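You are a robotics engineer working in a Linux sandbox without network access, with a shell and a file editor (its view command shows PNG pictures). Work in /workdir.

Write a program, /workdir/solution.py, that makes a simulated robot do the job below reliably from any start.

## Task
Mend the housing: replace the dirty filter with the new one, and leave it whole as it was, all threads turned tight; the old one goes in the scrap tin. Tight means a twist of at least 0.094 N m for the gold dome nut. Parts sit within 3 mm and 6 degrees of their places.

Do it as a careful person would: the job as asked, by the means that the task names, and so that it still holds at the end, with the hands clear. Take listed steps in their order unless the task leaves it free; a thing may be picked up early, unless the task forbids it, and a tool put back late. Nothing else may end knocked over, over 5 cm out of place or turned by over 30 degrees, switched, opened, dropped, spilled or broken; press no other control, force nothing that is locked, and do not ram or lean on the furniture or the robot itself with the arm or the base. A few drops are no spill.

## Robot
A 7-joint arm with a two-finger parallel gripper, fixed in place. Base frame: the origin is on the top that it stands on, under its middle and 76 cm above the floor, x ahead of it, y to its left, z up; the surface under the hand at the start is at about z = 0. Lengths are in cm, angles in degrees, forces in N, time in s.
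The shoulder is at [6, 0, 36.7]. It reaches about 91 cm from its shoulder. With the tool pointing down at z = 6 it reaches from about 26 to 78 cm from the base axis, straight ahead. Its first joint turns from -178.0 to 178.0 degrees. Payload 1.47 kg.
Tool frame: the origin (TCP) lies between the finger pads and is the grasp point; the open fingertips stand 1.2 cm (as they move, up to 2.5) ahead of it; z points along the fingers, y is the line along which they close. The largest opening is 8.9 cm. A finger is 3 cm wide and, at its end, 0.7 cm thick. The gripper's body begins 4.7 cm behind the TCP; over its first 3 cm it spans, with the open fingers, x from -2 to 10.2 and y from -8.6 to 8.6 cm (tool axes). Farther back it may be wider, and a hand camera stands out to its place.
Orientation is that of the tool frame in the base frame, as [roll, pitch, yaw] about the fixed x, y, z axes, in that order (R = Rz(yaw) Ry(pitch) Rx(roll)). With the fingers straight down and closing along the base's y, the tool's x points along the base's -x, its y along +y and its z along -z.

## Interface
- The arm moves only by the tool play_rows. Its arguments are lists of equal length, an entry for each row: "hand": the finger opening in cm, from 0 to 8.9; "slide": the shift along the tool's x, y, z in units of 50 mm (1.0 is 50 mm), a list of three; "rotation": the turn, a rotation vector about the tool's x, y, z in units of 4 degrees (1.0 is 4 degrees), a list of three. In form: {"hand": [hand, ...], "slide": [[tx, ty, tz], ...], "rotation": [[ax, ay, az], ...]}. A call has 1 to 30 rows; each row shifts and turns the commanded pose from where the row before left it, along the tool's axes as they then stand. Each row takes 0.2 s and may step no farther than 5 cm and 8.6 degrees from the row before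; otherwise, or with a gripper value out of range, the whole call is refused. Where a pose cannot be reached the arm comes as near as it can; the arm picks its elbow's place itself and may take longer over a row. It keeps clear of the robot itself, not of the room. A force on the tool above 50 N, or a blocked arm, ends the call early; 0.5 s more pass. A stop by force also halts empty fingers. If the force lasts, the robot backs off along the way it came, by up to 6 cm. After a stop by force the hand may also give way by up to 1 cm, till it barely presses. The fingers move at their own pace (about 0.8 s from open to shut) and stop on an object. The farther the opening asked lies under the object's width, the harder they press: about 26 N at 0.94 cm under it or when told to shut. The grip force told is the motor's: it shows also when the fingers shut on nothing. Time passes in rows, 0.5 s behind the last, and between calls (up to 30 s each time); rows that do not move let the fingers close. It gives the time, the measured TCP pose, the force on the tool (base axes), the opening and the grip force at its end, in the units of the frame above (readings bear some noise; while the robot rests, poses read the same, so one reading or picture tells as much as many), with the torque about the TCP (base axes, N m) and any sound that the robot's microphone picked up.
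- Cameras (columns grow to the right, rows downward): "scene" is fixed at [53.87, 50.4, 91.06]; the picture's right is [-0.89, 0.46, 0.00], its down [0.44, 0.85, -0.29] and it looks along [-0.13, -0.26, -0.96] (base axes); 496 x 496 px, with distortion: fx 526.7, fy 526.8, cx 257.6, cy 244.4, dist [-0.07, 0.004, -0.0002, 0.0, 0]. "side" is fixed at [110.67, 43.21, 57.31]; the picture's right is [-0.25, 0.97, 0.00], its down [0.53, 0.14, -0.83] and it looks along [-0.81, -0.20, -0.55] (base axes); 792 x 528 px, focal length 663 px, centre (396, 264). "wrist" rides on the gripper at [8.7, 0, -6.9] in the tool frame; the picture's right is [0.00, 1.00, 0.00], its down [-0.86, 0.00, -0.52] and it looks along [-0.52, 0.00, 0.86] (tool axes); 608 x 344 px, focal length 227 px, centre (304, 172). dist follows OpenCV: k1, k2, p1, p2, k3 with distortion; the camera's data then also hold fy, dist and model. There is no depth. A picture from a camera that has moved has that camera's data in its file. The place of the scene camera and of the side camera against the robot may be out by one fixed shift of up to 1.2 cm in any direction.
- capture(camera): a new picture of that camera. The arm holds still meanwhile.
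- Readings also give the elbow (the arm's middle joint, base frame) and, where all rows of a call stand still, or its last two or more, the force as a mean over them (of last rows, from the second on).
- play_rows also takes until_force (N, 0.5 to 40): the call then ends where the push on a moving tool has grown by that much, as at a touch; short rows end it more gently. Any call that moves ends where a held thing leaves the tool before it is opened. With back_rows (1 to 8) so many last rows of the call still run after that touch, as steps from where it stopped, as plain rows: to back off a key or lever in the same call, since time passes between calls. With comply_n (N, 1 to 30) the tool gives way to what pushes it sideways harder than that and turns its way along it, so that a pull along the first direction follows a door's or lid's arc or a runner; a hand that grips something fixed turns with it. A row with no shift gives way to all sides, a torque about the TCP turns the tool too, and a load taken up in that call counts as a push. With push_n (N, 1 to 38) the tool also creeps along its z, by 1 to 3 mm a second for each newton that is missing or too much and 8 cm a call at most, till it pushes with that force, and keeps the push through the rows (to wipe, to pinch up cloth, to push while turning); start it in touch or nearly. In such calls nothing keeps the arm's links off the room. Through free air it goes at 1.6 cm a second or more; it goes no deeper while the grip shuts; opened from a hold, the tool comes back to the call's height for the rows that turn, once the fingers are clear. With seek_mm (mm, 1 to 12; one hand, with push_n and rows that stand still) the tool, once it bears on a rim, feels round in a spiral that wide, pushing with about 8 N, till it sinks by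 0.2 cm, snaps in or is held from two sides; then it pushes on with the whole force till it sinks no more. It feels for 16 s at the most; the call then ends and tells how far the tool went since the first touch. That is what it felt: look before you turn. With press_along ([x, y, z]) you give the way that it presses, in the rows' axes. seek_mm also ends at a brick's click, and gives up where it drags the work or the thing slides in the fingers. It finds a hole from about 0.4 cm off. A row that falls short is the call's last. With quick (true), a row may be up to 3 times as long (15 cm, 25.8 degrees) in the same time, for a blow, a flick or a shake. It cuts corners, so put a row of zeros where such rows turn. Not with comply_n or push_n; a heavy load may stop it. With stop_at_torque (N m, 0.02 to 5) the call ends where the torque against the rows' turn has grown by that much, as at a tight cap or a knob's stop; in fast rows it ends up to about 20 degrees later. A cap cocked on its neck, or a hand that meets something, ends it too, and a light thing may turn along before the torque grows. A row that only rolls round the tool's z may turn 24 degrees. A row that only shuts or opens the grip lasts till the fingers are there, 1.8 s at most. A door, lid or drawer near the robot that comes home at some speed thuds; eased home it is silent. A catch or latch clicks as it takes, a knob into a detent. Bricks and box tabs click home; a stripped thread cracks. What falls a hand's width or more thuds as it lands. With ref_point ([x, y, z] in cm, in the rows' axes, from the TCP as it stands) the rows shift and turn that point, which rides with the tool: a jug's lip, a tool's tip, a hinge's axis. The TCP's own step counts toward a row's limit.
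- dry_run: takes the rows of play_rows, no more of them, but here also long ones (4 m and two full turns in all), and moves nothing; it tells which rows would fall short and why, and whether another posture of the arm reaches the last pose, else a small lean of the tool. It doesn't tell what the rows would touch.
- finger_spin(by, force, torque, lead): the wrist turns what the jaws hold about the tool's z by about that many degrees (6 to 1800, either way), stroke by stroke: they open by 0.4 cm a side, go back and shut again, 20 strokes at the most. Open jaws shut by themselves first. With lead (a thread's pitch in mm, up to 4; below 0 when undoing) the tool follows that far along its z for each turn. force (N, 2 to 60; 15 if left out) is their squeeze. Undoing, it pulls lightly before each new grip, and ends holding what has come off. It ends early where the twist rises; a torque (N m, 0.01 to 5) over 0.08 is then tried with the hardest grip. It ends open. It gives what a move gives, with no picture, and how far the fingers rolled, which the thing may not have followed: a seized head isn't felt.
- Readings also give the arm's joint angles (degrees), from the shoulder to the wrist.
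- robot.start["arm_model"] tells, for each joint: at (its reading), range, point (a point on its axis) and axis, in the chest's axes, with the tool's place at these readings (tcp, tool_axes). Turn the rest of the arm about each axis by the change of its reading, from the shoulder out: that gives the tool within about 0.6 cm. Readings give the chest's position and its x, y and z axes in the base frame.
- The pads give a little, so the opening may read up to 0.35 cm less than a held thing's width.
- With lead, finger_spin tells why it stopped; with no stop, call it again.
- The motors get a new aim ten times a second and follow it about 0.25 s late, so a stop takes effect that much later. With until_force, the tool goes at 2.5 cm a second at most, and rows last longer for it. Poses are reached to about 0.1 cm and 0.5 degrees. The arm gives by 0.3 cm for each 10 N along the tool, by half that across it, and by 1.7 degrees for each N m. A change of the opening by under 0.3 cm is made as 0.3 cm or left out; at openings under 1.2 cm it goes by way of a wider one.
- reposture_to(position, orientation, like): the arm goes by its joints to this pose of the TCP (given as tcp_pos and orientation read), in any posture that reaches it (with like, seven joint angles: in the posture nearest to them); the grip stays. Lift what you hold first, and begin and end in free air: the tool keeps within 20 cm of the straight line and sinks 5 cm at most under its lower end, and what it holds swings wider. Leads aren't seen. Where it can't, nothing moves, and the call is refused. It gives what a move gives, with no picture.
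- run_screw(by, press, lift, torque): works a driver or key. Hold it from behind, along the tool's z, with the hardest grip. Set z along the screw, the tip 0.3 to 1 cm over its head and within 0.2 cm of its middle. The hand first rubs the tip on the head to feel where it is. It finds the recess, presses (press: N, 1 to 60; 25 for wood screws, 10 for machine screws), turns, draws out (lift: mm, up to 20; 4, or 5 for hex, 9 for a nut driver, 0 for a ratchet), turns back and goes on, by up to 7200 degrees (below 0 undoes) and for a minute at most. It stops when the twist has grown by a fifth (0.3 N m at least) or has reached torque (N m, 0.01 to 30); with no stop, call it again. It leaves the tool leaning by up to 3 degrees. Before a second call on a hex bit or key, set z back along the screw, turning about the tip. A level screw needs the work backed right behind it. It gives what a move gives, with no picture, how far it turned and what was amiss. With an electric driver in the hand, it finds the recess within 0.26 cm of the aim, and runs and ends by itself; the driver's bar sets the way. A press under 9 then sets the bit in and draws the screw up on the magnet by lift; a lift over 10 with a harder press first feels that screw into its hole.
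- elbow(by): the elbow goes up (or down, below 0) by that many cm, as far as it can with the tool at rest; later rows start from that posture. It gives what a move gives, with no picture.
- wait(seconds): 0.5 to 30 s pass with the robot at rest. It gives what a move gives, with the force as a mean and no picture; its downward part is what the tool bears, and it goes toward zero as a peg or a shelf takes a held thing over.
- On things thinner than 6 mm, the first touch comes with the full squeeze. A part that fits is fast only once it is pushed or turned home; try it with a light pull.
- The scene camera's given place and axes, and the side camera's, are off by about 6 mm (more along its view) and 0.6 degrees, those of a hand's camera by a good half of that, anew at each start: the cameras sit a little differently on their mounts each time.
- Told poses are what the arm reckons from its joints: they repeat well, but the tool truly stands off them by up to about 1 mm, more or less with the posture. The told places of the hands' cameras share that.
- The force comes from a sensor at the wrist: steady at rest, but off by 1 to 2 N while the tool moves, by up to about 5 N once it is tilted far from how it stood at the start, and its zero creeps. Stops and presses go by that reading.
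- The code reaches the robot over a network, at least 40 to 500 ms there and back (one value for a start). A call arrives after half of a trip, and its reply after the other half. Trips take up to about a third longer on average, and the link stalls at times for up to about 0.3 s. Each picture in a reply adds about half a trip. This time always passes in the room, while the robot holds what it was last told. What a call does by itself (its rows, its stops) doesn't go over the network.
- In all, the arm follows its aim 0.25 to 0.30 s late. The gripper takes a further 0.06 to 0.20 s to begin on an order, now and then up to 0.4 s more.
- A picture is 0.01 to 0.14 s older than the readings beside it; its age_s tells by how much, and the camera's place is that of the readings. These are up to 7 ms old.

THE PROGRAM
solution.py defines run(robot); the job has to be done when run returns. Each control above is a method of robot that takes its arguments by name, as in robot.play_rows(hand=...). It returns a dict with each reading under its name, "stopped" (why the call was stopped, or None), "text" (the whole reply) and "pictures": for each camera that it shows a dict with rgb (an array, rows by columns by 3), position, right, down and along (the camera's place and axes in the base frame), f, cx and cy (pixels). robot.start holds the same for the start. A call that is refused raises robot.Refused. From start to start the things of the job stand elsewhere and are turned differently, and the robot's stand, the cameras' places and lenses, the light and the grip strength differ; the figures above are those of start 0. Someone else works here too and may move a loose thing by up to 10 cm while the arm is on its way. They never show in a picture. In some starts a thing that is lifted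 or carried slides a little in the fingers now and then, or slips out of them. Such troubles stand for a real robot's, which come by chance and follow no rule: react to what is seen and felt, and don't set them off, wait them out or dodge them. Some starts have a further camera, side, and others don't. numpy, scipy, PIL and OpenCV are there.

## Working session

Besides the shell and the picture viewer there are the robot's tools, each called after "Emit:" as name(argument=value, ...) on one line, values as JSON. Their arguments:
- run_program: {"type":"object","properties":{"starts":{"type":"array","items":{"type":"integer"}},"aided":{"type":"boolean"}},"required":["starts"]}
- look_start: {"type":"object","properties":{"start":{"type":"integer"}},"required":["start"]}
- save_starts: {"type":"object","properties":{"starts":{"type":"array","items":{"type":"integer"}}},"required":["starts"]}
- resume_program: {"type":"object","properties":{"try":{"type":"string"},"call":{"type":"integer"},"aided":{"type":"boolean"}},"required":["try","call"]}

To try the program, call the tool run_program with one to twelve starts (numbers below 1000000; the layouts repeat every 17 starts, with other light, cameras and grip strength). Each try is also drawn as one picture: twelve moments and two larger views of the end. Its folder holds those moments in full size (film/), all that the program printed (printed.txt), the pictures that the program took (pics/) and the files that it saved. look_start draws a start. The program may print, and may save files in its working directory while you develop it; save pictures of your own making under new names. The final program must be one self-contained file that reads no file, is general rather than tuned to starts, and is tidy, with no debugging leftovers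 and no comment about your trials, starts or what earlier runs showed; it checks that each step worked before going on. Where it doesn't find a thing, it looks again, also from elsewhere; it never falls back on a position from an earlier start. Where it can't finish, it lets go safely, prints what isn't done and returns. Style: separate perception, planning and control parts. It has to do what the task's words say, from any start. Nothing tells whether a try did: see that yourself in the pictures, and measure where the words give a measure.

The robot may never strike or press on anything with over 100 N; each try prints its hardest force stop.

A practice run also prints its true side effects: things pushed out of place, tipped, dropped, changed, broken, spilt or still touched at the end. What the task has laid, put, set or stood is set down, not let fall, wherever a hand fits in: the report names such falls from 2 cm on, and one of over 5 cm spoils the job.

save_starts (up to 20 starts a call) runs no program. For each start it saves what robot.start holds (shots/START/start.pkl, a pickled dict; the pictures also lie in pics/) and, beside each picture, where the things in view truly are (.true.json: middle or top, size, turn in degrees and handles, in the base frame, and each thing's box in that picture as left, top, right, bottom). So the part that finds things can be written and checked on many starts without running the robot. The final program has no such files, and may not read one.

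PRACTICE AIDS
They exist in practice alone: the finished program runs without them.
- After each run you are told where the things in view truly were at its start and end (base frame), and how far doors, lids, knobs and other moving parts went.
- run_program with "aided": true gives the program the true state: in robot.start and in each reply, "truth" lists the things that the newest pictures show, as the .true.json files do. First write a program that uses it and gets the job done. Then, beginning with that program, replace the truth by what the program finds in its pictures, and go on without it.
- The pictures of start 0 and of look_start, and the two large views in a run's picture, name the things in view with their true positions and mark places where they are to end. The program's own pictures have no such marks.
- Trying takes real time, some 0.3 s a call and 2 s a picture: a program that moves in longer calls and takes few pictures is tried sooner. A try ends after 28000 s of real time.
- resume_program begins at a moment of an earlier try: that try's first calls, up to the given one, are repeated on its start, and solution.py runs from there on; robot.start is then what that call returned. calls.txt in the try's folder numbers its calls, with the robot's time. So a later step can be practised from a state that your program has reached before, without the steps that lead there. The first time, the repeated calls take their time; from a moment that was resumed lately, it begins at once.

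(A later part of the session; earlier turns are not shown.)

```bash
cd /workdir && ls && wc -l src/*.py && cat dev/mk.sh && cat src/0_head.py
```

```text
__pycache__
dev
pics
runs
shots
solution.py
src
start0
v
  182 src/0_head.py
  378 src/1_see.py
  348 src/2_plan.py
  197 src/3_arm.py
  586 src/4_job.py
 1691 total
cd /workdir
if [ "$1" = final ]; then cat src/*.py > solution.py
elif [ "$1" = inj ]; then cat src/*.py dev/wrap.py dev/inj.py > solution.py; echo "P_DROP, P_LAY = $2, $3" >> solution.py
else cat src/*.py dev/wrap.py > solution.py; fi
python3 -m py_compile solution.py && wc -l solution.py
"""Replace the oil filter of an engine side cover.

The file has four parts: the shapes of things, perception, planning and control.
Lengths are in cm, angles in degrees, forces in N and torques in N m.
"""
from contextlib import suppress
from dataclasses import dataclass, field, replace
from functools import cache
from itertools import chain, product
from operator import itemgetter

import cv2
import numpy as np
from scipy.optimize import least_squares
from scipy.sparse.csgraph import dijkstra
from scipy.spatial.transform import Rotation


# ======================================================================================
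# Geometry and the shapes of things
# ======================================================================================

UP = np.array([0.0, 0.0, 1.0])


def turn(axes, degrees):
    return Rotation.from_euler(axes, degrees, degrees=True).as_matrix()


def wrap(angle, period=360.0):
    return (angle + period / 2) % period - period / 2


def azimuth(vector):
    return float(np.degrees(np.arctan2(vector[1], vector[0])))


def at_height(point, z):
    return np.array([point[0], point[1], z], float)


def apart(a, b):
    """Distance seen from above."""
    return np.linalg.norm(np.asarray(a)[..., :2] - np.asarray(b)[..., :2], axis=-1)


def ring(radius, z, count=32, x=0.0, phase=0.0):
    angles = np.radians(phase) + np.arange(count) * 2 * np.pi / count
    return np.c_[x + radius * np.cos(angles), radius * np.sin(angles), np.full(count, z)]


def level_grid(centre, half, step):
    """A square of points on a level plane; rows run along y and columns along x."""
    count = int(round(half / step))
    x, y = np.meshgrid(*[np.arange(-count, count + 1) * step] * 2)
    return centre + np.stack([x, y, 0 * x], -1)


def hand_axes(heading, pitch=0.0):
    """The tool pointing down, its camera toward `heading` and raised by `pitch`."""
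    return turn("z", heading) @ np.diag([1.0, -1.0, -1.0]) @ turn("y", pitch)


def heading_of(R):
    return azimuth(R[:, 1]) + 90


@dataclass
class Pose:
    p: np.ndarray
    R: np.ndarray = field(default_factory=lambda: np.eye(3))

    def __call__(self, points):
        return np.asarray(points, float) @ self.R.T + self.p

    def __matmul__(self, other):
        return Pose(self(other.p), self.R @ other.R)

    def inverse(self):
        return Pose(-self.R.T @ self.p, self.R.T)

    def shifted(self, vector):
        return Pose(self.p + vector, self.R)

    @property
    def yaw(self):
        return azimuth(self.R[:, 0])

    @property
    def tilt(self):
        return float(np.degrees(np.arccos(np.clip(self.R[2, 2], -1, 1))))


@dataclass
class Slab:
    """A level rectangle: the pose of its middle and half of its sides."""
    pose: Pose
    half: np.ndarray

    def inset(self, points):
        """How far points lie inside it, seen from above."""
        return np.min(self.half - np.abs(self.pose.inverse()(points)[..., :2]), -1)


@dataclass
class Shape:
    """A part, with its origin in its middle and its z along its axis. It is gripped along y."""
    name: str
    solids: list          # the corner points of each convex piece
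    circles: list         # (x, z, radius) of the round edges on its ends
    footprint: list       # (x, radius) of discs that cover it from above
    pinches: list         # (point, direction, width) of all ways to get it between the fingers
    colour: str
    height: float
    width: float          # between the fingers
    opening: float        # of the fingers that go round it
    hang: float           # of its middle under the TCP when it is held upright
    period: float         # the turn after which it can be gripped the same way; 0 if round
    held_support: float   # the least edge support with which it shows between the fingers

    @property
    def corners(self):
        return np.vstack(self.solids)


def crosswise(width, points, spins=range(0, 180, 15)):
    return [(np.array(point, float), turn("z", spin)[:, 1], width) for point in points for spin in spins]


def endwise(height):
    return [(np.zeros(3), UP, height)]


# The cover's frame has its origin on the bore's axis, level with the tops of the seven
# bolt bosses, and its x toward the big dome.
BOSSES = np.array([(-1.2, 4.83, 0), (-1.2, -4.83, 0), (5.79, 6.21, 0), (5.79, -6.21, 0),
                   (14.0, 5.52, 0), (14.0, -5.52, 0), (16.8, 0, 0)])
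BOSS_HOLE, BOSS_RADIUS = 0.33, 0.65
STUDS = (-3.6, 3.6)
THREAD_PITCH = 0.125
NUT_TRAVEL = 0.7           # from its seat to the tip of the stud

# Heights in the cover's frame.
BENCH_Z, BOARD_Z, MAT_Z, PLATE_Z = -2.72, -1.52, -1.32, 0.1
TIN_FLOOR_Z, TIN_RIM_Z = -1.12, 1.48
BORE_FLOOR_Z, CAP_SEAT_Z, NUT_SEAT_Z, CAP_TOP_Z, STUD_TOP_Z = 0.28, 3.08, 4.68, 4.73, 5.58

# The cover as upright cylinders: (x, y, top, radius).
COVER_BULK = np.array(
    [(x, 0, STUD_TOP_Z, 0.45) for x in STUDS] + [(x, 0, CAP_SEAT_Z, 0.9) for x in STUDS]
    + [(0, 0, CAP_SEAT_Z, 2.6), (10.6, 0, 1.8, 5.3), (10.6, 0, 2.8, 4.2)]
    + [(x, 0, PLATE_Z, 4.65 + 0.17 * x) for x in np.linspace(-0.4, 10.3, 6)]
    + [(*boss, BOSS_RADIUS) for boss in BOSSES])
DOME_TINT = np.array([1.05, 1.0, 0.96])
MAT_MIDDLE, MAT_HALF = np.array([5.7, 0, MAT_Z]), np.array([11.4, 7.5])
BOARD_HALF = np.array([25.5, 11.5])

NUT = Shape(
    "nut",
    solids=[np.vstack([ring(0.73, -0.8, 6, phase=30), ring(0.73, 0.05, 6, phase=30)]
                      + [ring(0.61 * np.cos(a), 0.18 + 0.61 * np.sin(a), 16)
                         for a in np.radians([0, 22, 44, 66, 85])])],
    circles=[], footprint=[(0, 0.8)], pinches=crosswise(1.3, [(0, 0, -0.35)]) + endwise(1.6),
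    colour="gold", height=1.6, width=1.3, opening=2.8, hang=1.95, period=60, held_support=0.28)
CAP = Shape(
    "cap",
    solids=[np.vstack([ring(2.58, -0.8, 48), ring(2.58, 0.58, 48), ring(2.44, 0.85, 48)])]
    + [np.vstack([ring(0.89, -0.8, 24, x), ring(0.89, 0.79, 24, x)]) for x in STUDS],
    circles=[(x, z, radius) for x in STUDS for z in (-0.8, 0.79) for radius in (0.445, 0.89)],
    footprint=[(0, 2.6)] + [(x, 0.9) for x in STUDS],
    pinches=(crosswise(5.2, [(0, 0, 0)], (0, 22, -22, 45, -45)) + endwise(1.65)
             + [pinch for x in STUDS for pinch in crosswise(1.78, [(x, 0, 0)], (0, 20, -20))]),
    colour="grey", height=1.6, width=5.2, opening=7.0, hang=1.65, period=180, held_support=0.2)
CAP_RECESS = 1.87          # the radius of the hollow in its underside
NEW_FILTER = Shape(
    "new filter",
    solids=[np.vstack([ring(1.85, -2.0, 48), ring(1.85, 2.0, 48)])],
    circles=[(0, z, radius) for z in (-2.0, 2.0) for radius in (0.84, 1.85)], footprint=[(0, 1.9)],
    pinches=crosswise(3.8, [(0, 0, z) for z in (-1.2, 0, 1.2)]) + endwise(4.0),
    colour="gold", height=4.0, width=3.8, opening=5.5, hang=3.4, period=0, held_support=0.35)
OLD_FILTER = replace(NEW_FILTER, name="dirty filter", colour="dark")
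```

```bash
cd /workdir && cat src/2_plan.py
```

```text
# ======================================================================================
# Planning
# ======================================================================================

SHOULDER = np.array([6.0, 0.0, 36.7])
WRIST_BACK, WRIST_ASIDE = 24.7, 7.6      # the wrist joint stands behind and beside the TCP
ARM_LENGTH = 62.5          # from the shoulder to the wrist joint, with the elbow still bent
ARM_FOLDED = 23.0          # the least distance between the two, seen from above
HALF_STROKE = 120          # of the last joint, either side of its middle
STEEPEST, LOWEST = 65, -18     # pitches at which the hand clears a level top
CAP_LOWEST = -48           # the same while it holds the cap on end

# The hand behind the fingers as boxes in the tool frame: (least x, most x, half width, most z, least z).
HAND_BOXES = [(-2.2, 10.5, 8.6, -4.7, -8.0), (-5.0, 12.0, 8.6, -8.0, -12.0), (-5.5, 5.5, 5.5, -12.0, -30.0)]
HAND_CAMERA = np.array([8.7, 0.0, -6.9])


class Trouble(Exception):
    """A step did not work and cannot be put right."""


@dataclass(eq=False)
class Part:
    """A loose thing of the job. Off the housing, `pose` is where it was last seen or put."""
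    shape: Shape
    seat: Pose             # its place on the housing, in the cover's frame
    mounted: bool = True
    pose: Pose = None
    rise: float = 0.0      # of a nut on its stud, over its seat
    twist: float = 0.0     # that a nut has been tightened with
    tried: list = field(default_factory=list)      # the tool's poses in holds that have failed


@dataclass
class Hold:
    """A way to take a part; only the usual one is exact enough for fitting it."""
    tool: Pose
    shape: Shape           # with the width and opening of this hold
    awkwardness: float = 0.0

    @property
    def usual(self):
        return self.awkwardness == 0


def new_part(shape, foot, x=0.0, mounted=True):
    return Part(shape, Pose(np.array([x, 0, foot + shape.height / 2])), mounted)


@dataclass
class Workplace:
    """What is known of the bench."""
    parts: list
    cover: Pose = None
    board: Slab = None
    mat: Slab = None
    tin: Slab = None

    def level(self, z):
        return self.cover.p[2] + z

    def seat(self, part):
        return self.cover @ part.seat

    def pose_of(self, part):
        return self.seat(part).shifted(part.rise * UP) if part.mounted else part.pose

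    def cylinders(self, leave_out):
        """The cover and the parts as upright cylinders (middle of the top, radius)."""
        things = list(zip(self.cover(COVER_BULK[:, :3]), COVER_BULK[:, 3]))
        for part in self.parts:
            pose = self.pose_of(part)
            if part is not leave_out and pose is not None:
                top = pose(part.shape.corners)[:, 2].max()
                things += [(at_height(pose([x, 0, 0]), top), radius * (1.5 if 20 < pose.tilt < 160 else 1))
                           for x, radius in part.shape.footprint]
        return things

    def ground(self, points, margin=0.0, leave_out=None):
        """The height of the tallest thing within `margin` of each point."""
        # The leaflet leans on its stand behind the board; the robot has its own stand.
        behind = -self.board.pose.inverse()(points)[..., 1] - self.board.half[1] + margin
        in_tin = self.tin.inset(points)
        layers = [(behind > 2, self.level(BENCH_Z) + (behind - 2) / 0.59),
                  (apart(points, np.zeros(2)) < 19 + margin, 12.0),
                  (self.board.inset(points) > -margin, self.level(BOARD_Z)),
                  (self.mat.inset(points) > -margin, self.level(MAT_Z)),
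                  (in_tin > 0, self.level(TIN_FLOOR_Z)),
                  (np.abs(in_tin - 0.2) < margin + 0.2, self.level(TIN_RIM_Z))]
        layers += [(apart(points, top) < radius + margin, top[2])
                   for top, radius in self.cylinders(leave_out)]
        height = self.level(BENCH_Z)
        for covered, top in layers:
            height = np.where(covered, np.maximum(height, top), height)
        return height


def bearing(point):
    """The heading at which the last joint stands in its middle."""
    return azimuth(point - SHOULDER)


def outward(point):
    return turn("z", bearing(point))[:, 0]


def overreach(tool):
    """How much farther out the tool is than the arm reaches at ease; below 0 if it is too near."""
    wrist = tool([0, 0, -WRIST_BACK])
    span = np.sqrt(max(0.0, ARM_LENGTH ** 2 - (wrist[2] - SHOULDER[2]) ** 2))
    distance = apart(wrist, SHOULDER)
    return distance - np.clip(distance, ARM_FOLDED, max(ARM_FOLDED, span + WRIST_ASIDE))


def within_reach(tool):
    """The tool's pose, shifted toward the robot or away from it till it is within reach."""
    return tool.shifted(-overreach(tool) * outward(tool.p))


def leaned(tool, pivot):
    """The tool's pose, tilted about a point till it is within reach."""
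    angle = np.clip(overreach(tool) / WRIST_BACK, -0.45, 0.45)
    R = Rotation.from_rotvec(angle * np.cross(outward(tool.p), UP)).as_matrix()
    return Pose(pivot + R @ (tool.p - pivot), R @ tool.R)


# ---- The hand among the things

def finger_tip(opening):
    """How far the fingertips stand ahead of the TCP; they swing forward as they close."""
    return np.sqrt(5.5 ** 2 - (opening / 2 - 0.9) ** 2) - 3


def finger_points(opening):
    """Points on the tips and backs of the wedge-shaped fingers, in the tool frame."""
    section = [(0, 0)] + [(0.7 + 0.41 * back, back) for back in (0, 1, 2, 3.5, 5, 6.5)]
    return np.array([(x, side * (opening / 2 + thickness), finger_tip(opening) - back)
                     for x in np.linspace(-1.5, 1.5, 5) for side in (-1, 1) for thickness, back in section])


@cache
def hand_points(*openings):
    """Points all over the hand, with the fingers at each of the openings."""
    points = [finger_points(opening) for opening in openings]
    for x0, x1, half, front, back in HAND_BOXES:
        axes = [np.linspace(a, b, int(abs(b - a) / step) + 2)
                for a, b, step in ((x0, x1, 1.4), (-half, half, 1.4), (front, back, 6))]
        points.append(np.stack(np.meshgrid(*axes), -1).reshape(-1, 3))
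    return np.vstack(points)


def hand_cost(place, tool, shape, part):
    """Low where the hand, open or shut on `shape`, is clear of other things and the arm is at ease."""
    points = tool(hand_points(shape.opening, shape.width))
    heights = place.ground(points, np.array([[0.2], [0.5], [1.5]]), part)
    overlaps = np.maximum(np.max(heights - points[:, 2], axis=1) + 0.1, 0)
    twisted = abs(wrap(heading_of(tool.R) - bearing(tool.p)))
    cramped = max(0.0, ARM_FOLDED + 5 - apart(tool([0, 0, -WRIST_BACK]), SHOULDER))
    return (overlaps @ [60, 15, 4] + 0.02 * twisted + 0.6 * max(0.0, twisted - HALF_STROKE)
            + 1.5 * cramped + 8 * abs(overreach(tool)))


def turning_height(place, part, held, tool):
    """How high the TCP has to be for the hand to turn, with the part, between this pose and level."""
    points = np.vstack([hand_points(part.shape.width), held(part.shape.corners)])
    lean = Rotation.from_matrix(tool.R.T @ hand_axes(heading_of(tool.R))).as_rotvec()
    if np.linalg.norm(lean) < 0.1:
        return tool.p[2]
    offsets = np.vstack([points @ (tool.R @ Rotation.from_rotvec(share * lean).as_matrix()).T
                         for share in np.linspace(0, 1, 5)])
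    return np.max(place.ground(tool.p + offsets, 0.6, part) - offsets[:, 2]) + 0.5


# ---- Taking and putting down

def usual_holds(shape, pose):
    """From above, for an upright part; the first has the camera toward the part's x."""
    spins = np.arange(0, 360, shape.period or 15) if pose.tilt < 10 else []
    return [Hold(Pose(pose([0, 0, shape.hang]), pose.R @ hand_axes(spin)), shape) for spin in spins]


def makeshift_holds(shape, pose):
    """Any way to pinch a part that has fallen over, leans on something or stands in a corner."""
    holds, corners = [], pose(shape.corners)
    for (point, direction, width), side in product(shape.pinches, (1, -1)):
        closing = side * pose.R @ direction
        roll = np.degrees(np.arcsin(np.clip(closing[2], -1, 1)))
        if abs(roll) > 48:
            continue
        gripped = replace(shape, width=width, opening=width + 1.3)
        upright = hand_axes(azimuth(closing) + 90) @ turn("x", -roll)
        for pitch, aside, depth in product((0, 15, LOWEST, 30, 45, STEEPEST), (0, 0.9, -0.9), (0.7, 0.25)):
            R = upright @ turn("y", pitch)
            tool = Pose(pose(point) + R @ [aside, 0, depth - finger_tip(width)], R)
            x, y, z = tool.inverse()(corners).T
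            if np.any((np.abs(x) < 1.6) & (z < finger_tip(width)) & (np.abs(y) > width / 2 + 0.2)):
                continue        # a finger would meet another piece of the part
            righted = plan_release(shape, tool.inverse() @ pose)[1] or shape.colour == "dark"
            holds.append(Hold(tool, gripped, 25 + 0.1 * abs(pitch) + 0.2 * abs(roll) + 3 * abs(aside)
                              + 5 * (0.7 - depth) + (0 if righted else 20)))
    return holds


def plan_hold(place, part):
    """The least awkward hold that keeps the hand clear of things and has not failed before."""
    pose = place.pose_of(part)
    usual = usual_holds(part.shape, pose)
    if part.mounted:
        return usual[0]

    def cost(hold):
        tool = hold.tool
        failed = sum(np.linalg.norm(tool.p - other.p) < 1.5 and np.trace(tool.R.T @ other.R) > 2.8
                     for other in part.tried)
        total = hold.awkwardness + 40 * failed + hand_cost(place, tool, hold.shape, part)
        if hold.usual:      # it begins with a close look
            sight = np.linspace(pose.p, tool(HAND_CAMERA - 4 * UP), 30)
            total += 20 * np.any(place.ground(sight, 0.3, part) > sight[:, 2])
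        return total

    best_cost, best = min(((cost(hold), hold) for hold in usual), key=itemgetter(0), default=(np.inf, None))
    if best_cost > 25:
        for hold in sorted(makeshift_holds(part.shape, pose), key=lambda hold: hold.awkwardness):
            if hold.awkwardness > best_cost:
                break
            best_cost, best = min((best_cost, best), (cost(hold), hold), key=itemgetter(0))
    return best


def plan_release(shape, held):
    """The hand's pitch for letting a held part go, and whether it then settles upright.

    Where the hand cannot stand it up straight, it is enough to bring it past its balance.
    """
    x, y, z = held.R[:, 2]
    if abs(y) > 0.75:       # it is held by its ends
        return 0.0, False
    upright = np.degrees(np.arctan2(x, -z))
    if shape.period == 0:   # a filter's ends are alike
        upright = wrap(upright - 25, 180) + 25
    balance = 68 if shape is CAP else 33
    lowest = np.clip(upright + balance, CAP_LOWEST, LOWEST) if shape is CAP else LOWEST
    pitch = np.clip(upright, lowest, STEEPEST)
    if abs(upright - pitch) < balance + 1:
        return pitch, True
    return np.clip(wrap(upright, 180 if shape is CAP else 90), LOWEST, STEEPEST), False


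def righting_tools(shape, pose):
    """About where the tool has to be to take a lying or overturned part and stand it up."""
    if shape is CAP:
        return [Pose(pose.p + 2 * UP, hand_axes(pose.yaw + flip, STEEPEST)) for flip in (0, 180)]
    flips = (0,) if shape is NUT else (0, 180)
    return [Pose(pose.p + 2.1 * UP, hand_axes(azimuth(pose.R[:, 2]) + flip)) for flip in flips]


def plan_parking(place, part, gripped, held, source, reserved=()):
    """The tool's pose for setting a held part down on the bare board, near `source`."""
    shape, board = part.shape, place.board
    pitch, righted = plan_release(shape, held)
    things = place.cylinders(part) + list(reserved)
    spots = board.pose(level_grid(np.zeros(3), 26, 1.3).reshape(-1, 3))
    lowest = np.min(np.vstack([held(shape.corners), finger_points(gripped.width)]) @ hand_axes(0, pitch)[2])
    best_cost, best = np.inf, None
    for spot in sorted(spots[board.inset(spots) > 3.2], key=lambda s: apart(s, source)):
        if apart(spot, source) > best_cost:
            break
        for heading in board.pose.yaw + np.arange(0, 360, 30):
            R = hand_axes(heading, pitch)
            tool = Pose(spot - at_height(R @ held.p, lowest), R)
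            pose = resting(shape, tool @ held, spot[2])
            if any(min(board.inset(c) - 0.6, -place.mat.inset(c), -place.tin.inset(c) - 1,
                       min(apart(c, top) - radius for top, radius in things) - 1.2) < r + 0.5
                   for c, r in [(pose([x, 0, 0]), r) for x, r in shape.footprint]):
                continue
            cost = apart(spot, source) + hand_cost(place, tool, gripped, part)
            if not righted and cost < best_cost:
                cost += min(hand_cost(place, later, shape, part) for later in righting_tools(shape, pose))
            if cost < best_cost:
                best_cost, best = cost, tool
    if best is None:
        raise Trouble(f"there is no room on the board for the {shape.name}")
    return best


# ---- Carrying

def plan_route(place, part, held, start, end):
    """TCP points that carry a part from over `start` to over `end`, as low as things allow.

    A part that slips out of the fingers comes to least harm from low over a level top, so the
    route goes round tall things, and rather on the leaflet's side than along the bench's edge.
    """
    shape, step = part.shape, 0.25
    corners = held(shape.corners)
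    discs = [(apart(corners, np.zeros(2)).max(), corners[:, 2].max())]
    discs += [(np.hypot(1.5, shape.width / 2 + thickness), finger_tip(shape.width) - back)
              for thickness, back in ((0.8, 0), (2.2, 2), (3.6, 4))]
    grid = place.cover(level_grid(np.array([4.0, 0, 0]), 42, step))
    needed = np.max([place.ground(grid, radius + 0.6, part) + depth + 0.7 for radius, depth in discs], axis=0)
    needed = np.maximum(needed, place.level(STUD_TOP_Z + 1.3) - 4.7)
    fall = needed - corners[:, 2].max() - place.level(BOARD_Z)
    edgeward = np.clip(place.board.pose.inverse()(grid)[..., 1] / 5 + 1.2, 0.6, 2.5)
    risk = 1 + edgeward * np.maximum(fall - 1.5, 0) + 3 * np.clip(1.5 - place.board.inset(grid), 0, 3)

    def look_up(table, points):
        cells = (place.cover.inverse()(points)[..., :2] - [4, 0]) / step + len(table) // 2
        cells = np.clip(np.rint(cells).astype(int), 0, len(table) - 1)
        return table[cells[..., 1], cells[..., 0]]

    nodes = place.cover(level_grid(np.zeros(3), 36, 3.0).reshape(-1, 3))
    nodes = np.vstack([start, end, nodes[place.board.inset(nodes) > 0]])
    lengths = apart(nodes[:, None], nodes[None])
    first, second = np.nonzero((lengths < 13) | (np.arange(len(nodes)) < 2)[:, None])
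    shares = np.linspace(0.02, 0.98, 25)[None, :, None]
    samples = nodes[first, None] * (1 - shares) + nodes[second, None] * shares
    costs = np.zeros_like(lengths)
    costs[first, second] = lengths[first, second] * look_up(risk, samples).mean(1) + 1.0
    toward_end = dijkstra(costs, directed=False, indices=1, return_predecessors=True)[1]

    points, node = [nodes[0]], 0
    while node != 1:
        onward = toward_end[node]
        points += list(np.linspace(nodes[node], nodes[onward], int(lengths[node, onward] / 0.4) + 2)[1:])
        node = onward
    points = np.array(points)
    run = np.r_[0, np.cumsum(apart(points[1:], points[:-1]))]
    points[:, 2] = np.max(look_up(needed, points)[None] - 2.5 * np.abs(run[:, None] - run[None]), axis=1)
    return points


def plan_scrapping(place, shape, held):
    """The tool's pose for setting a held part down in the tin."""
    R, spot = hand_axes(place.cover.yaw), at_height(place.tin.pose.p, place.level(TIN_FLOOR_Z))
    spot -= min(overreach(Pose(spot + 6 * UP, R)), 1.5) * outward(spot)
    R = leaned(Pose(spot + 6 * UP, R), spot).R
    lowest = (held(shape.corners) @ R.T)[:, 2].min()
    return Pose(spot - at_height(R @ held.p, lowest), R)


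def plan_insertion(shape, held, goal, heading):
    """The tool's pose that brings a part, `held` in the tool frame, upright to `goal`."""
    if shape is CAP:
        heading += wrap(goal.yaw - azimuth(hand_axes(heading) @ held.R[:, 0]), 180)
    R = hand_axes(heading)
    return Pose(goal.p - R @ held.p, R)
```

```bash
cd /workdir && cat src/3_arm.py
```

```text
# ======================================================================================
# Control: the arm
# ======================================================================================

class Lost(Exception):
    """A part is not in the hand or where it was expected; the step can be begun again."""


class Arm:
    """Moves the tool and keeps track of its commanded pose, `aim`."""

    def __init__(self, robot):
        self.robot = robot
        self.reading = robot.start
        self.opening = min(8.9, robot.start["width"])
        self.load = None            # the shape between the fingers
        self.aim = self.tool

    # ---- Readings

    @property
    def tool(self):
        return Pose(np.array(self.reading["tcp_pos"], float), turn("xyz", self.reading["orientation"]))

    @property
    def width(self):
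        return self.reading["width"]

    @property
    def push(self):
        """The upward force on the tool."""
        return self.reading["wrist_force"][2]

    @property
    def heading(self):
        """The hand's heading, counted the way that the last joint is wound."""
        wound = bearing(self.aim.p) - self.reading["joint angles"][6]
        return wound + wrap(heading_of(self.aim.R) - wound)

    @property
    def twist(self):
        """The torque against a clockwise turn."""
        return self.reading["ft_torque"][2]

    def lasting_twist(self):
        """The mean of that torque now and after a short rest."""
        now = self.twist
        self.reading = self.robot.wait(seconds=0.5)
        return (now + self.twist) / 2

    # ---- Moves

    def play(self, rows, **stops):
        """Play (opening, slide, rotation) rows; True if they were not played to the end."""
        for first in range(0, len(rows), 30):
            hand, slide, rotation = zip(*rows[first:first + 30])
            self.reading = self.robot.play_rows(
                hand=[float(h) for h in hand],
                slide=(np.array(slide, float) / 5).tolist(),
                rotation=(np.array(rotation, float) / 4).tolist(), **stops)
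            if self.reading["stopped"] or "out of reach" in self.reading["text"]:
                return True
        return False

    def follow(self, points, R, step=3.0, touch=None, retries=2):
        """Go along a line of points while turning to R; True if `touch` stopped the move."""
        start, end = self.aim, Pose(np.array(points[-1], float), R)
        line = np.vstack([start.p, points])
        run = np.r_[0, np.cumsum(np.linalg.norm(np.diff(line, axis=0), axis=1) + 1e-9)]
        headings = np.array([self.heading, bearing(end.p) + wrap(heading_of(R) - bearing(end.p))])
        leans = np.array([Rotation.from_matrix(hand_axes(h).T @ pose.R).as_rotvec(degrees=True)
                          for h, pose in zip(headings, (start, end))])
        swing = abs(headings[1] - headings[0]) + np.linalg.norm(leans[1] - leans[0])
        count = int(np.ceil(max(run[-1] / step, swing / (4.0 if self.load else 7.5))))
        rows, pose = [], start
        for share in np.arange(1, count + 1) / count:
            mix = np.array([1 - share, share])
            onward = Pose(np.array([np.interp(share * run[-1], run, column) for column in line.T]),
                          hand_axes(mix @ headings) @ Rotation.from_rotvec(mix @ leans, degrees=True).as_matrix())
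            row = pose.inverse() @ onward
            rows.append((self.opening, row.p, Rotation.from_matrix(row.R).as_rotvec(degrees=True)))
            pose = onward
        stopped = self.play(rows, **({"until_force": touch} if touch else {}))
        reason = self.reading["stopped"] or ""
        touched = touch is not None and "force" in reason
        if touched:
            along = (end.p - start.p) / run[-1]
            self.aim = Pose(start.p + along * ((self.tool.p - start.p) @ along), R)
        elif stopped or np.linalg.norm(self.tool.p - end.p) > 1.0:
            self.aim = self.tool
            self.check_load()
            if retries == 0 or (reason and "robot's body" not in reason):
                raise Lost(f"the arm fell short ({reason or 'out of reach'})")
            nearest = np.linalg.norm(line[:-1] - self.aim.p, axis=1).argmin()
            return self.follow(line[nearest + 1:], R, step, touch, retries - 1)
        else:
            self.aim = end
        self.check_load()
        return touched

    def move(self, pose, step=3.0, touch=None):
        return self.follow([pose.p], pose.R, step, touch)

    def move_z(self, z, step=3.0, touch=None):
        return self.move(Pose(at_height(self.aim.p, z), self.aim.R), step, touch)

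    def rise(self, z, step=3.0):
        if z > self.aim.p[2] + 0.1:
            self.move(within_reach(Pose(at_height(self.aim.p, z), self.aim.R)), step)

    def travel(self, pose):
        """Go up to the pose's height if need be, across, and down to it."""
        self.rise(pose.p[2])
        self.move(within_reach(Pose(at_height(pose.p, self.aim.p[2]), pose.R)))
        if np.linalg.norm(self.aim.p - pose.p) > 0.1:
            self.move(pose)

    def approach(self, pose, step=1.0):
        """Go to a pose close to things, ready to stop at a touch."""
        if self.move(pose, step, touch=5) and np.linalg.norm(self.aim.p - pose.p) > 0.4:
            raise Lost("the hand met something")

    def settle(self, pose, step=3.0):
        """Go to a pose in free air and correct what the arm misses it by."""
        self.move(pose, step)
        for _ in range(2):
            miss = self.tool.p - pose.p
            turned = np.degrees(Rotation.from_matrix(pose.R.T @ self.tool.R).magnitude())
            if np.linalg.norm(miss) < 0.11 and turned < 0.8:
                return
            self.aim = Pose(self.aim.p + 0.6 * miss, self.tool.R if turned > 0.8 else pose.R)
            self.follow([pose.p + 0.4 * UP, pose.p], pose.R, 0.4)

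    def roll(self, angle, step=24.0, about=np.zeros(3), **stops):
        """Turn anticlockwise, seen from above, about a point of the tool; True if it was stopped."""
        count = int(np.ceil(abs(angle) / step - 1e-6))
        if count == 0:
            return False
        slide = about - turn("z", -angle / count) @ about
        stopped = self.play([(self.opening, slide, (0, 0, -angle / count))] * count, **stops)
        R = turn("z", -angle)
        self.aim = self.tool if stopped else self.aim @ Pose(about - R @ about, R)
        self.check_load()
        return stopped

    def feel_in(self):
        """Feel round, pressing lightly, till the held part that bears on a rim sinks in."""
        self.play([(self.opening, (0, 0, 0), (0, 0, 0))] * 2, push_n=8, seek_mm=3.5)
        self.aim = self.tool
        self.check_load()

    # ---- Fingers

    def set_fingers(self, opening):
        self.opening, self.load = opening, None
        self.play([(opening, (0, 0, 0), (0, 0, 0))] * 2)

    def grip(self, shape):
        """Close the fingers hard on a part."""
        self.set_fingers(max(0.0, shape.width - 1.3))
        if not -0.35 < self.width - shape.width < 0.35:
            raise Lost(f"the fingers did not close on the {shape.name}")
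        self.load = shape

    def check_load(self):
        if self.load and (self.width < self.load.width - 0.5 or self.reading["grasp_force"] < 3):
            shape, self.load = self.load, None
            raise Lost(f"the {shape.name} slipped out of the fingers")

    # ---- Posture

    def square_up(self):
        """Bring the arm back into one upright plane if its elbow has strayed from it."""
        angles, aim = self.reading["joint angles"], self.aim
        middle = bearing(aim.p) - self.heading
        if abs(angles[2]) < 50 and abs(angles[6] - middle) < 20:
            return
        model, chest = self.robot.start["arm_model"], np.array(self.reading["chest position"])

        def misses(angles):
            tool = Pose(np.array(model["tcp"], float), np.array(model["tool_axes"], float).T)
            for axis, point, angle, told in reversed(list(zip(model["axis"], model["point"], angles, model["at"]))):
                R = Rotation.from_rotvec(np.array(axis) * (angle - told), degrees=True).as_matrix()
                tool = Pose(point - R @ point, R) @ tool
            return np.r_[tool.p + chest - aim.p, 0.1 * angles[2],
                         20 * Rotation.from_matrix(tool.R.T @ aim.R).as_rotvec()]

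        like = least_squares(misses, [bearing(aim.p), 0, 0, 140, 0, 35, middle]).x
        try:
            self.reading = self.robot.reposture_to(
                position=aim.p.tolist(), like=like.tolist(),
                orientation=Rotation.from_matrix(aim.R).as_euler("xyz", degrees=True).tolist())
        except self.robot.Refused:
            return      # the arm can work on as it stands
        self.aim = self.tool
```

```bash
cd /workdir && sed -n 1,330p src/4_job.py
```

```text
# ======================================================================================
# Control: looking round
# ======================================================================================

OVERVIEW_Z = 36.0
SURE_SUPPORT = 0.33        # edge support at which a part is taken as seen
CLEAR_Z = 11.0             # in the cover's frame: empty fingers pass over everything

# (x, y, z in the cover's frame, heading, pitch) of the views that calibrate the hand camera.
BENCH_VIEW = (-1, 2, 23, 90, 0)
CALIBRATION_VIEWS = [BENCH_VIEW, (4, 2, 12.5, 90, 20), (4, 4, 12.5, 90, -18),
                     (4, 0, 12.5, 0, -18), (2, 0, 10.5, 0, 0), (3, 0, 12.5, -90, 0)]


class Eyes:
    """Takes the hand camera where it is needed and keeps the workplace up to date."""

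    def __init__(self, robot, arm, place):
        self.robot, self.arm, self.place = robot, arm, place
        self.mount, self.gains = np.zeros(6), np.ones(3)

    def look(self):
        return View(self.robot.capture(camera="wrist")["pictures"]["wrist"], self.mount, self.gains)

    def station(self, x, y, z, heading, pitch):
        return self.place.cover @ Pose(np.array([x, y, z], float), hand_axes(heading, pitch))

    def look_at(self, point, heading, height):
        """A view from `height` over `point`, with the point a little ahead of the fingers."""
        tcp = point + turn("z", heading) @ [0.35 * height - 6.3, 0, height]
        tcp[2] = max(tcp[2], self.place.level(CLEAR_Z))
        if self.place.tin:
            tcp[2] = max(tcp[2], self.place.ground(tcp, 13) - 3)
        self.arm.travel(within_reach(Pose(tcp, hand_axes(heading))))
        return self.look()

    def survey(self):
        """Find the cover, calibrate the hand camera on it, and map the bench.

        Returns two views of the whole bench.
        """
        arm, place = self.arm, self.place
        for _ in range(3):
            views = [self.find_cover()]
            for station in CALIBRATION_VIEWS:
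                arm.move(self.station(*station))
                views.append(self.look())
            result = calibrate(views, place.cover)
            if result:
                break
        else:
            raise Trouble("the hand camera could not be calibrated")
        self.mount, place.cover = result
        self.gains = colour_gains(views[0], place.cover)
        self.feel_cap_top()
        views = [View(view.picture, self.mount, self.gains) for view in views[:2]]
        place.board = self.look_for("board", find_board, views)
        place.tin = self.look_for("scrap tin", find_tin, views)
        place.mat = Slab(place.cover @ Pose(MAT_MIDDLE), MAT_HALF)
        return views

    def find_cover(self):
        """Find the cover in the fixed cameras, or else by looking round; returns a view from above."""
        arm, bench = self.arm, np.array([45.0, 0.0, -BENCH_Z])
        shots = self.robot.capture(camera="scene") if self.place.cover else self.robot.start
        hints = [search_cover(View(picture), bench, 50) for picture in shots["pictures"].values()]
        stations = [(pose([6, 2, 0]), pose.yaw + 90)
                    for score, pose in sorted(hints, key=lambda hint: -hint[0]) if score > 0.3]
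        stations += [(np.array([45.0, y, 0]), heading) for heading in (0, 90) for y in (0, 25, -25)]
        for point, heading in stations:
            arm.travel(Pose(at_height(point, OVERVIEW_Z), hand_axes(heading)))
            arm.square_up()
            view = self.look()
            score, cover = search_cover(view, at_height(point, bench[2]), 30)
            if score > 0.5:
                self.place.cover = cover
                if apart(cover([6, 2, 0]), point) < 6:
                    return view
                arm.travel(self.station(6, 2, OVERVIEW_Z - cover.p[2], 90, 0))
                return self.look()
        raise Trouble("the housing is nowhere to be seen")

    def feel_cap_top(self):
        """Touch the cap with shut fingers, which settles all heights."""
        arm, place = self.arm, self.place
        over = self.station(0, 0, CAP_TOP_Z + 5, 90, 0)
        expected = place.level(CAP_TOP_Z) + 2.47
        arm.travel(over)
        arm.set_fingers(0.0)
        arm.move_z(expected + 0.6)
        if not arm.move_z(expected - 0.7, step=0.1, touch=3):
            raise Trouble("the cap is not where the pictures show it")
        error = 0.8 * (arm.tool.p[2] - expected)
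        place.cover.p[2] += error
        self.mount[:3] -= error * np.array([0, -0.52, 0.86])      # the tool's z in the camera's axes
        arm.move(over)
        arm.set_fingers(8.9)

    def update_cover(self):
        """Follow the cover, which lies loose, in a new view; returns the view."""
        view = self.look()
        cover = track_cover(view, self.place.cover, 1.0)
        if cover is None:
            raise Lost("the cover is not where it was")
        self.place.cover = cover
        return view

    def look_for(self, name, finder, views):
        """What the finder makes out in one of the views, or else from other places."""
        cover = self.place.cover
        others = (self.look_at(cover([x, 2, 0]), cover.yaw + heading, 32)
                  for x, heading in ((4, 90), (22, 90), (22, 0), (-12, 90)))
        for view in chain(views, others):
            if found := finder(view, cover):
                return found
        raise Trouble(f"the {name} is not to be seen")

    def check_bench(self):
        """See from above that everything is still where it was, and find what is not."""
        place = self.place
        self.arm.travel(self.station(*BENCH_VIEW))
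        self.arm.square_up()
        view = self.look()
        cover = track_cover(view, place.cover, 1.0)
        if cover is None:
            score, cover = search_cover(view, place.cover.p, 25)
            cover = track_cover(view, cover, 0.6) if score > 0.4 else None
        if cover is None:
            raise Trouble("the cover is no longer to be seen")
        place.cover = cover
        tin = self.look_for("scrap tin", find_tin, [view])
        if apart(tin.pose.p, place.tin.pose.p) > 1.5:
            place.tin = tin
        for part in place.parts:
            if not part.mounted and part.pose:
                try:
                    self.see(part.shape, part.pose, view)
                except Lost:
                    self.find(part, part.pose.p)

    def see(self, shape, pose, view):
        """The exact pose of a part that rests about at `pose`."""
        twist = 8 if pose.tilt > 10 else {"nut": 15, "cap": 4}.get(shape.name, 0)
        support, pose = fit_part(shape, [view], pose, (0.3, 0.3, 0), (0, 0, twist))
        if support < (0.2 if shape is CAP and apart(pose.p, self.place.cover.p) < 9 else SURE_SUPPORT):
            raise Lost(f"the {shape.name} is not where it was")
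        return pose

    def find(self, part, near):
        """Search for a part, first close to `near`, then all over the bench and from elsewhere."""
        place, yaw = self.place, self.place.cover.yaw
        part.mounted, part.pose = False, None
        self.arm.rise(place.level(CLEAR_Z))
        self.arm.set_fingers(8.9)

        def close_look(point):
            point = at_height(point, place.cover.p[2])
            views = [self.look_at(point, yaw + heading, 15) for heading in (90, 0)]
            if self.identify(part, views, point, 13):
                return True
            third = self.look_at(point, yaw - 90, 15)
            return any(self.identify(part, [view, third], point, 13) for view in views)

        if close_look(near):
            return
        for x, headings in ((4, (90, 0)), (-14, (45, -45)), (22, (135, 45))):
            centre = place.cover([x, 0, 0])
            views = [self.look_at(centre, yaw + heading, 31) for heading in headings]
            if self.identify(part, views, centre, 32) and (part.mounted or close_look(part.pose.p)):
                return
        raise Trouble(f"the {part.shape.name} is nowhere to be seen")

    def identify(self, part, views, centre, half):
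        """Note where the views show the part, and tell whether they do."""
        place, shape, seat = self.place, part.shape, self.place.seat(part)
        part.mounted, part.pose = False, None
        inside = next((p for p in place.parts if p.mounted and p.shape.period == 0), None)
        at_housing = all(view.shows(seat.p, 25) for view in views)
        in_bore = at_housing and shape.period == 0 and inside is None
        guesses = []
        if in_bore:
            guesses = other_ways(shape, seat.shifted(1.5 * UP), 0)
        elif at_housing and shape is NUT:
            guesses = [seat.shifted(rise * UP) for rise in (0, NUT_TRAVEL)]
        elif at_housing and shape is CAP and inside and not filter_in_bore(inside.shape, views[0], place.seat(inside)):
            guesses = [Pose(seat.p + up * UP, seat.R @ turn("y", lean))
                       for up, lean in ((0, 0), (1.2, 0), (2.4, 0), (1.2, 15), (1.2, -15))]
        least = 0.2 if shape is CAP and guesses else SURE_SUPPORT
        guesses += [guess for view in views for guess in search_part(shape, view, centre, half, place.ground)]
        others = [(place.pose_of(p).p, p.shape.width / 2 + 0.4) for p in place.parts
                  if p.shape.colour == shape.colour and place.pose_of(p) is not None]
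        support, pose = locate_part(shape, views, guesses, place.ground,
                                    lambda point: all(apart(point, other) > room for other, room in others))
        seated = pose is not None and abs(pose.R[2, 2]) > 0.95 and apart(pose.p, seat.p) < 0.4
        if in_bore and (support < 0.42 or (seated and pose.p[2] < seat.p[2] + 0.6)):
            part.mounted = all(filter_in_bore(shape, view, seat) for view in views)
        if support > least and not part.mounted:
            part.pose = pose
            if shape is NUT and seated:
                part.mounted, part.rise = True, float(np.clip(pose.p[2] - seat.p[2], 0, NUT_TRAVEL))
        return part.mounted or part.pose is not None

    def see_held(self, shape, held, view):
        """The pose in the tool frame of the part between the fingers, last known as `held`."""
        tool = self.arm.tool
        support, pose = fit_part(shape, [view], tool @ held, (0.2, 0, 0), (0, 0, 4 * (shape is CAP)), tool.R)
        seen = tool.inverse() @ pose
        if support < shape.held_support or abs(seen.p[0] - held.p[0]) > (0.2 if shape is NUT else 0.6):
            raise Lost(f"the {shape.name} has shifted in the fingers")
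        return seen


# ======================================================================================
# Control: the job
# ======================================================================================

TIGHT = 0.094
AMPLE = 0.13               # a twist that leaves room for the sensor's noise
FIRM = 0.17                # the twist at which the turning ends
ATTEMPTS = 12
CARRY_STEP = 0.9           # cm in a row, with a part in the fingers


class Job:
    def __init__(self, robot):
        self.nuts = [new_part(NUT, NUT_SEAT_Z, x) for x in STUDS]
        self.cap = new_part(CAP, CAP_SEAT_Z)
        self.old = new_part(OLD_FILTER, BORE_FLOOR_Z)
        self.new = new_part(NEW_FILTER, BORE_FLOOR_Z, mounted=False)
        self.place = Workplace([*self.nuts, self.cap, self.old, self.new])
        self.arm = Arm(robot)
        self.eyes = Eyes(robot, self.arm, self.place)
        self.held = None           # the pose of the part between the fingers, in the tool frame

    def steps(self):
        first, second = self.nuts
        return [("find the housing, the tin and the new filter", self.survey),
                ("take off the first nut", lambda: self.remove(first)),
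                ("take off the second nut", lambda: self.remove(second)),
                ("take off the cap", lambda: self.remove(self.cap)),
                ("put the dirty filter in the tin", self.discard),
                ("put in the new filter", lambda: self.fit(self.new)),
                ("put on the cap", lambda: self.fit(self.cap)),
                ("screw on the second nut", lambda: self.fasten(second)),
                ("screw on the first nut", lambda: self.fasten(first)),
                ("see that the housing is whole and tight", self.inspect)]

    # ---- The steps, each with what has to hold after it

    def survey(self):
        views, cover = self.eyes.survey(), self.place.cover
        glimpsed = self.eyes.identify(self.new, views, cover([-4, 0, 0]), 30)
        self.eyes.find(self.new, self.new.pose.p if glimpsed and self.new.pose else cover([-13, 0, 0]))

    def remove(self, part):
        self.transfer(part, self.park, lambda: not part.mounted and apart(part.pose.p, self.place.cover.p) > 7.5)

    def discard(self):
        old, place = self.old, self.place
        self.transfer(old, self.scrap, lambda: not old.mounted and place.tin.inset(old.pose.p) > 1.5
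                      and old.pose.p[2] < place.level(TIN_FLOOR_Z) + 3)

    def fit(self, part):
        self.transfer(part, self.insert, lambda: part.mounted)

    def fasten(self, nut):
        self.transfer(nut, self.screw_on, lambda: nut.mounted and nut.twist > 0)

    def inspect(self):
        place, eyes = self.place, self.eyes
        eyes.check_bench()
        self.discard()
        view = eyes.look_at(place.cover.p, place.cover.yaw + 90, 15)
        for nut in self.nuts:
            if apart(eyes.see(NUT, place.seat(nut), view).p, place.seat(nut).p) > 0.4:
                raise Trouble("a nut is not down on the cap")
            if nut.twist < TIGHT:
                raise Trouble(f"the fingers could only give a nut {nut.twist:.3f} N m")

    def transfer(self, part, deliver, done):
        """Take a part and deliver it; if it is lost on the way, find it and begin again."""
        lost = False
        for _ in range(ATTEMPTS):
            try:
                if lost:
                    self.recover(part)
                    lost = False
                if done():
                    return
                self.eyes.check_bench()
                if self.take(part) or part is self.old:
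                    deliver(part)
                else:
                    self.rearrange(part)
            except Lost as reason:
                print(f"Beginning again, as {reason}.")
                lost = True
        if lost or not done():
            raise Trouble(f"the {part.shape.name} is not in its place after {ATTEMPTS} attempts")

    def rearrange(self, part):
        """Set the held part down in the open, upright if possible, and see how it comes to rest."""
        self.park(part)
        self.eyes.find(part, part.pose.p)

    def recover(self, part):
        """End with empty fingers, knowing where the part is."""
        arm, place = self.arm, self.place
        if arm.load and not part.mounted:
            with suppress(Lost):
                self.rearrange(part)
                return
        near = arm.aim.p if place.pose_of(part) is None else place.pose_of(part).p
        part.pose = None
        self.withdraw()
        self.eyes.check_bench()
        if not part.mounted or part.shape is NUT:
            self.eyes.find(part, near)

    def back_off(self):
        """Set down whatever is held, where it is, and take the hand away."""
        arm = self.arm
        if arm.load:
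            with suppress(Lost):
                arm.move_z(0.0, step=0.4, touch=3)
        with suppress(Lost):
            arm.set_fingers(min(8.9, arm.width + 1.6))
            arm.rise(25.0, step=1.5)
```

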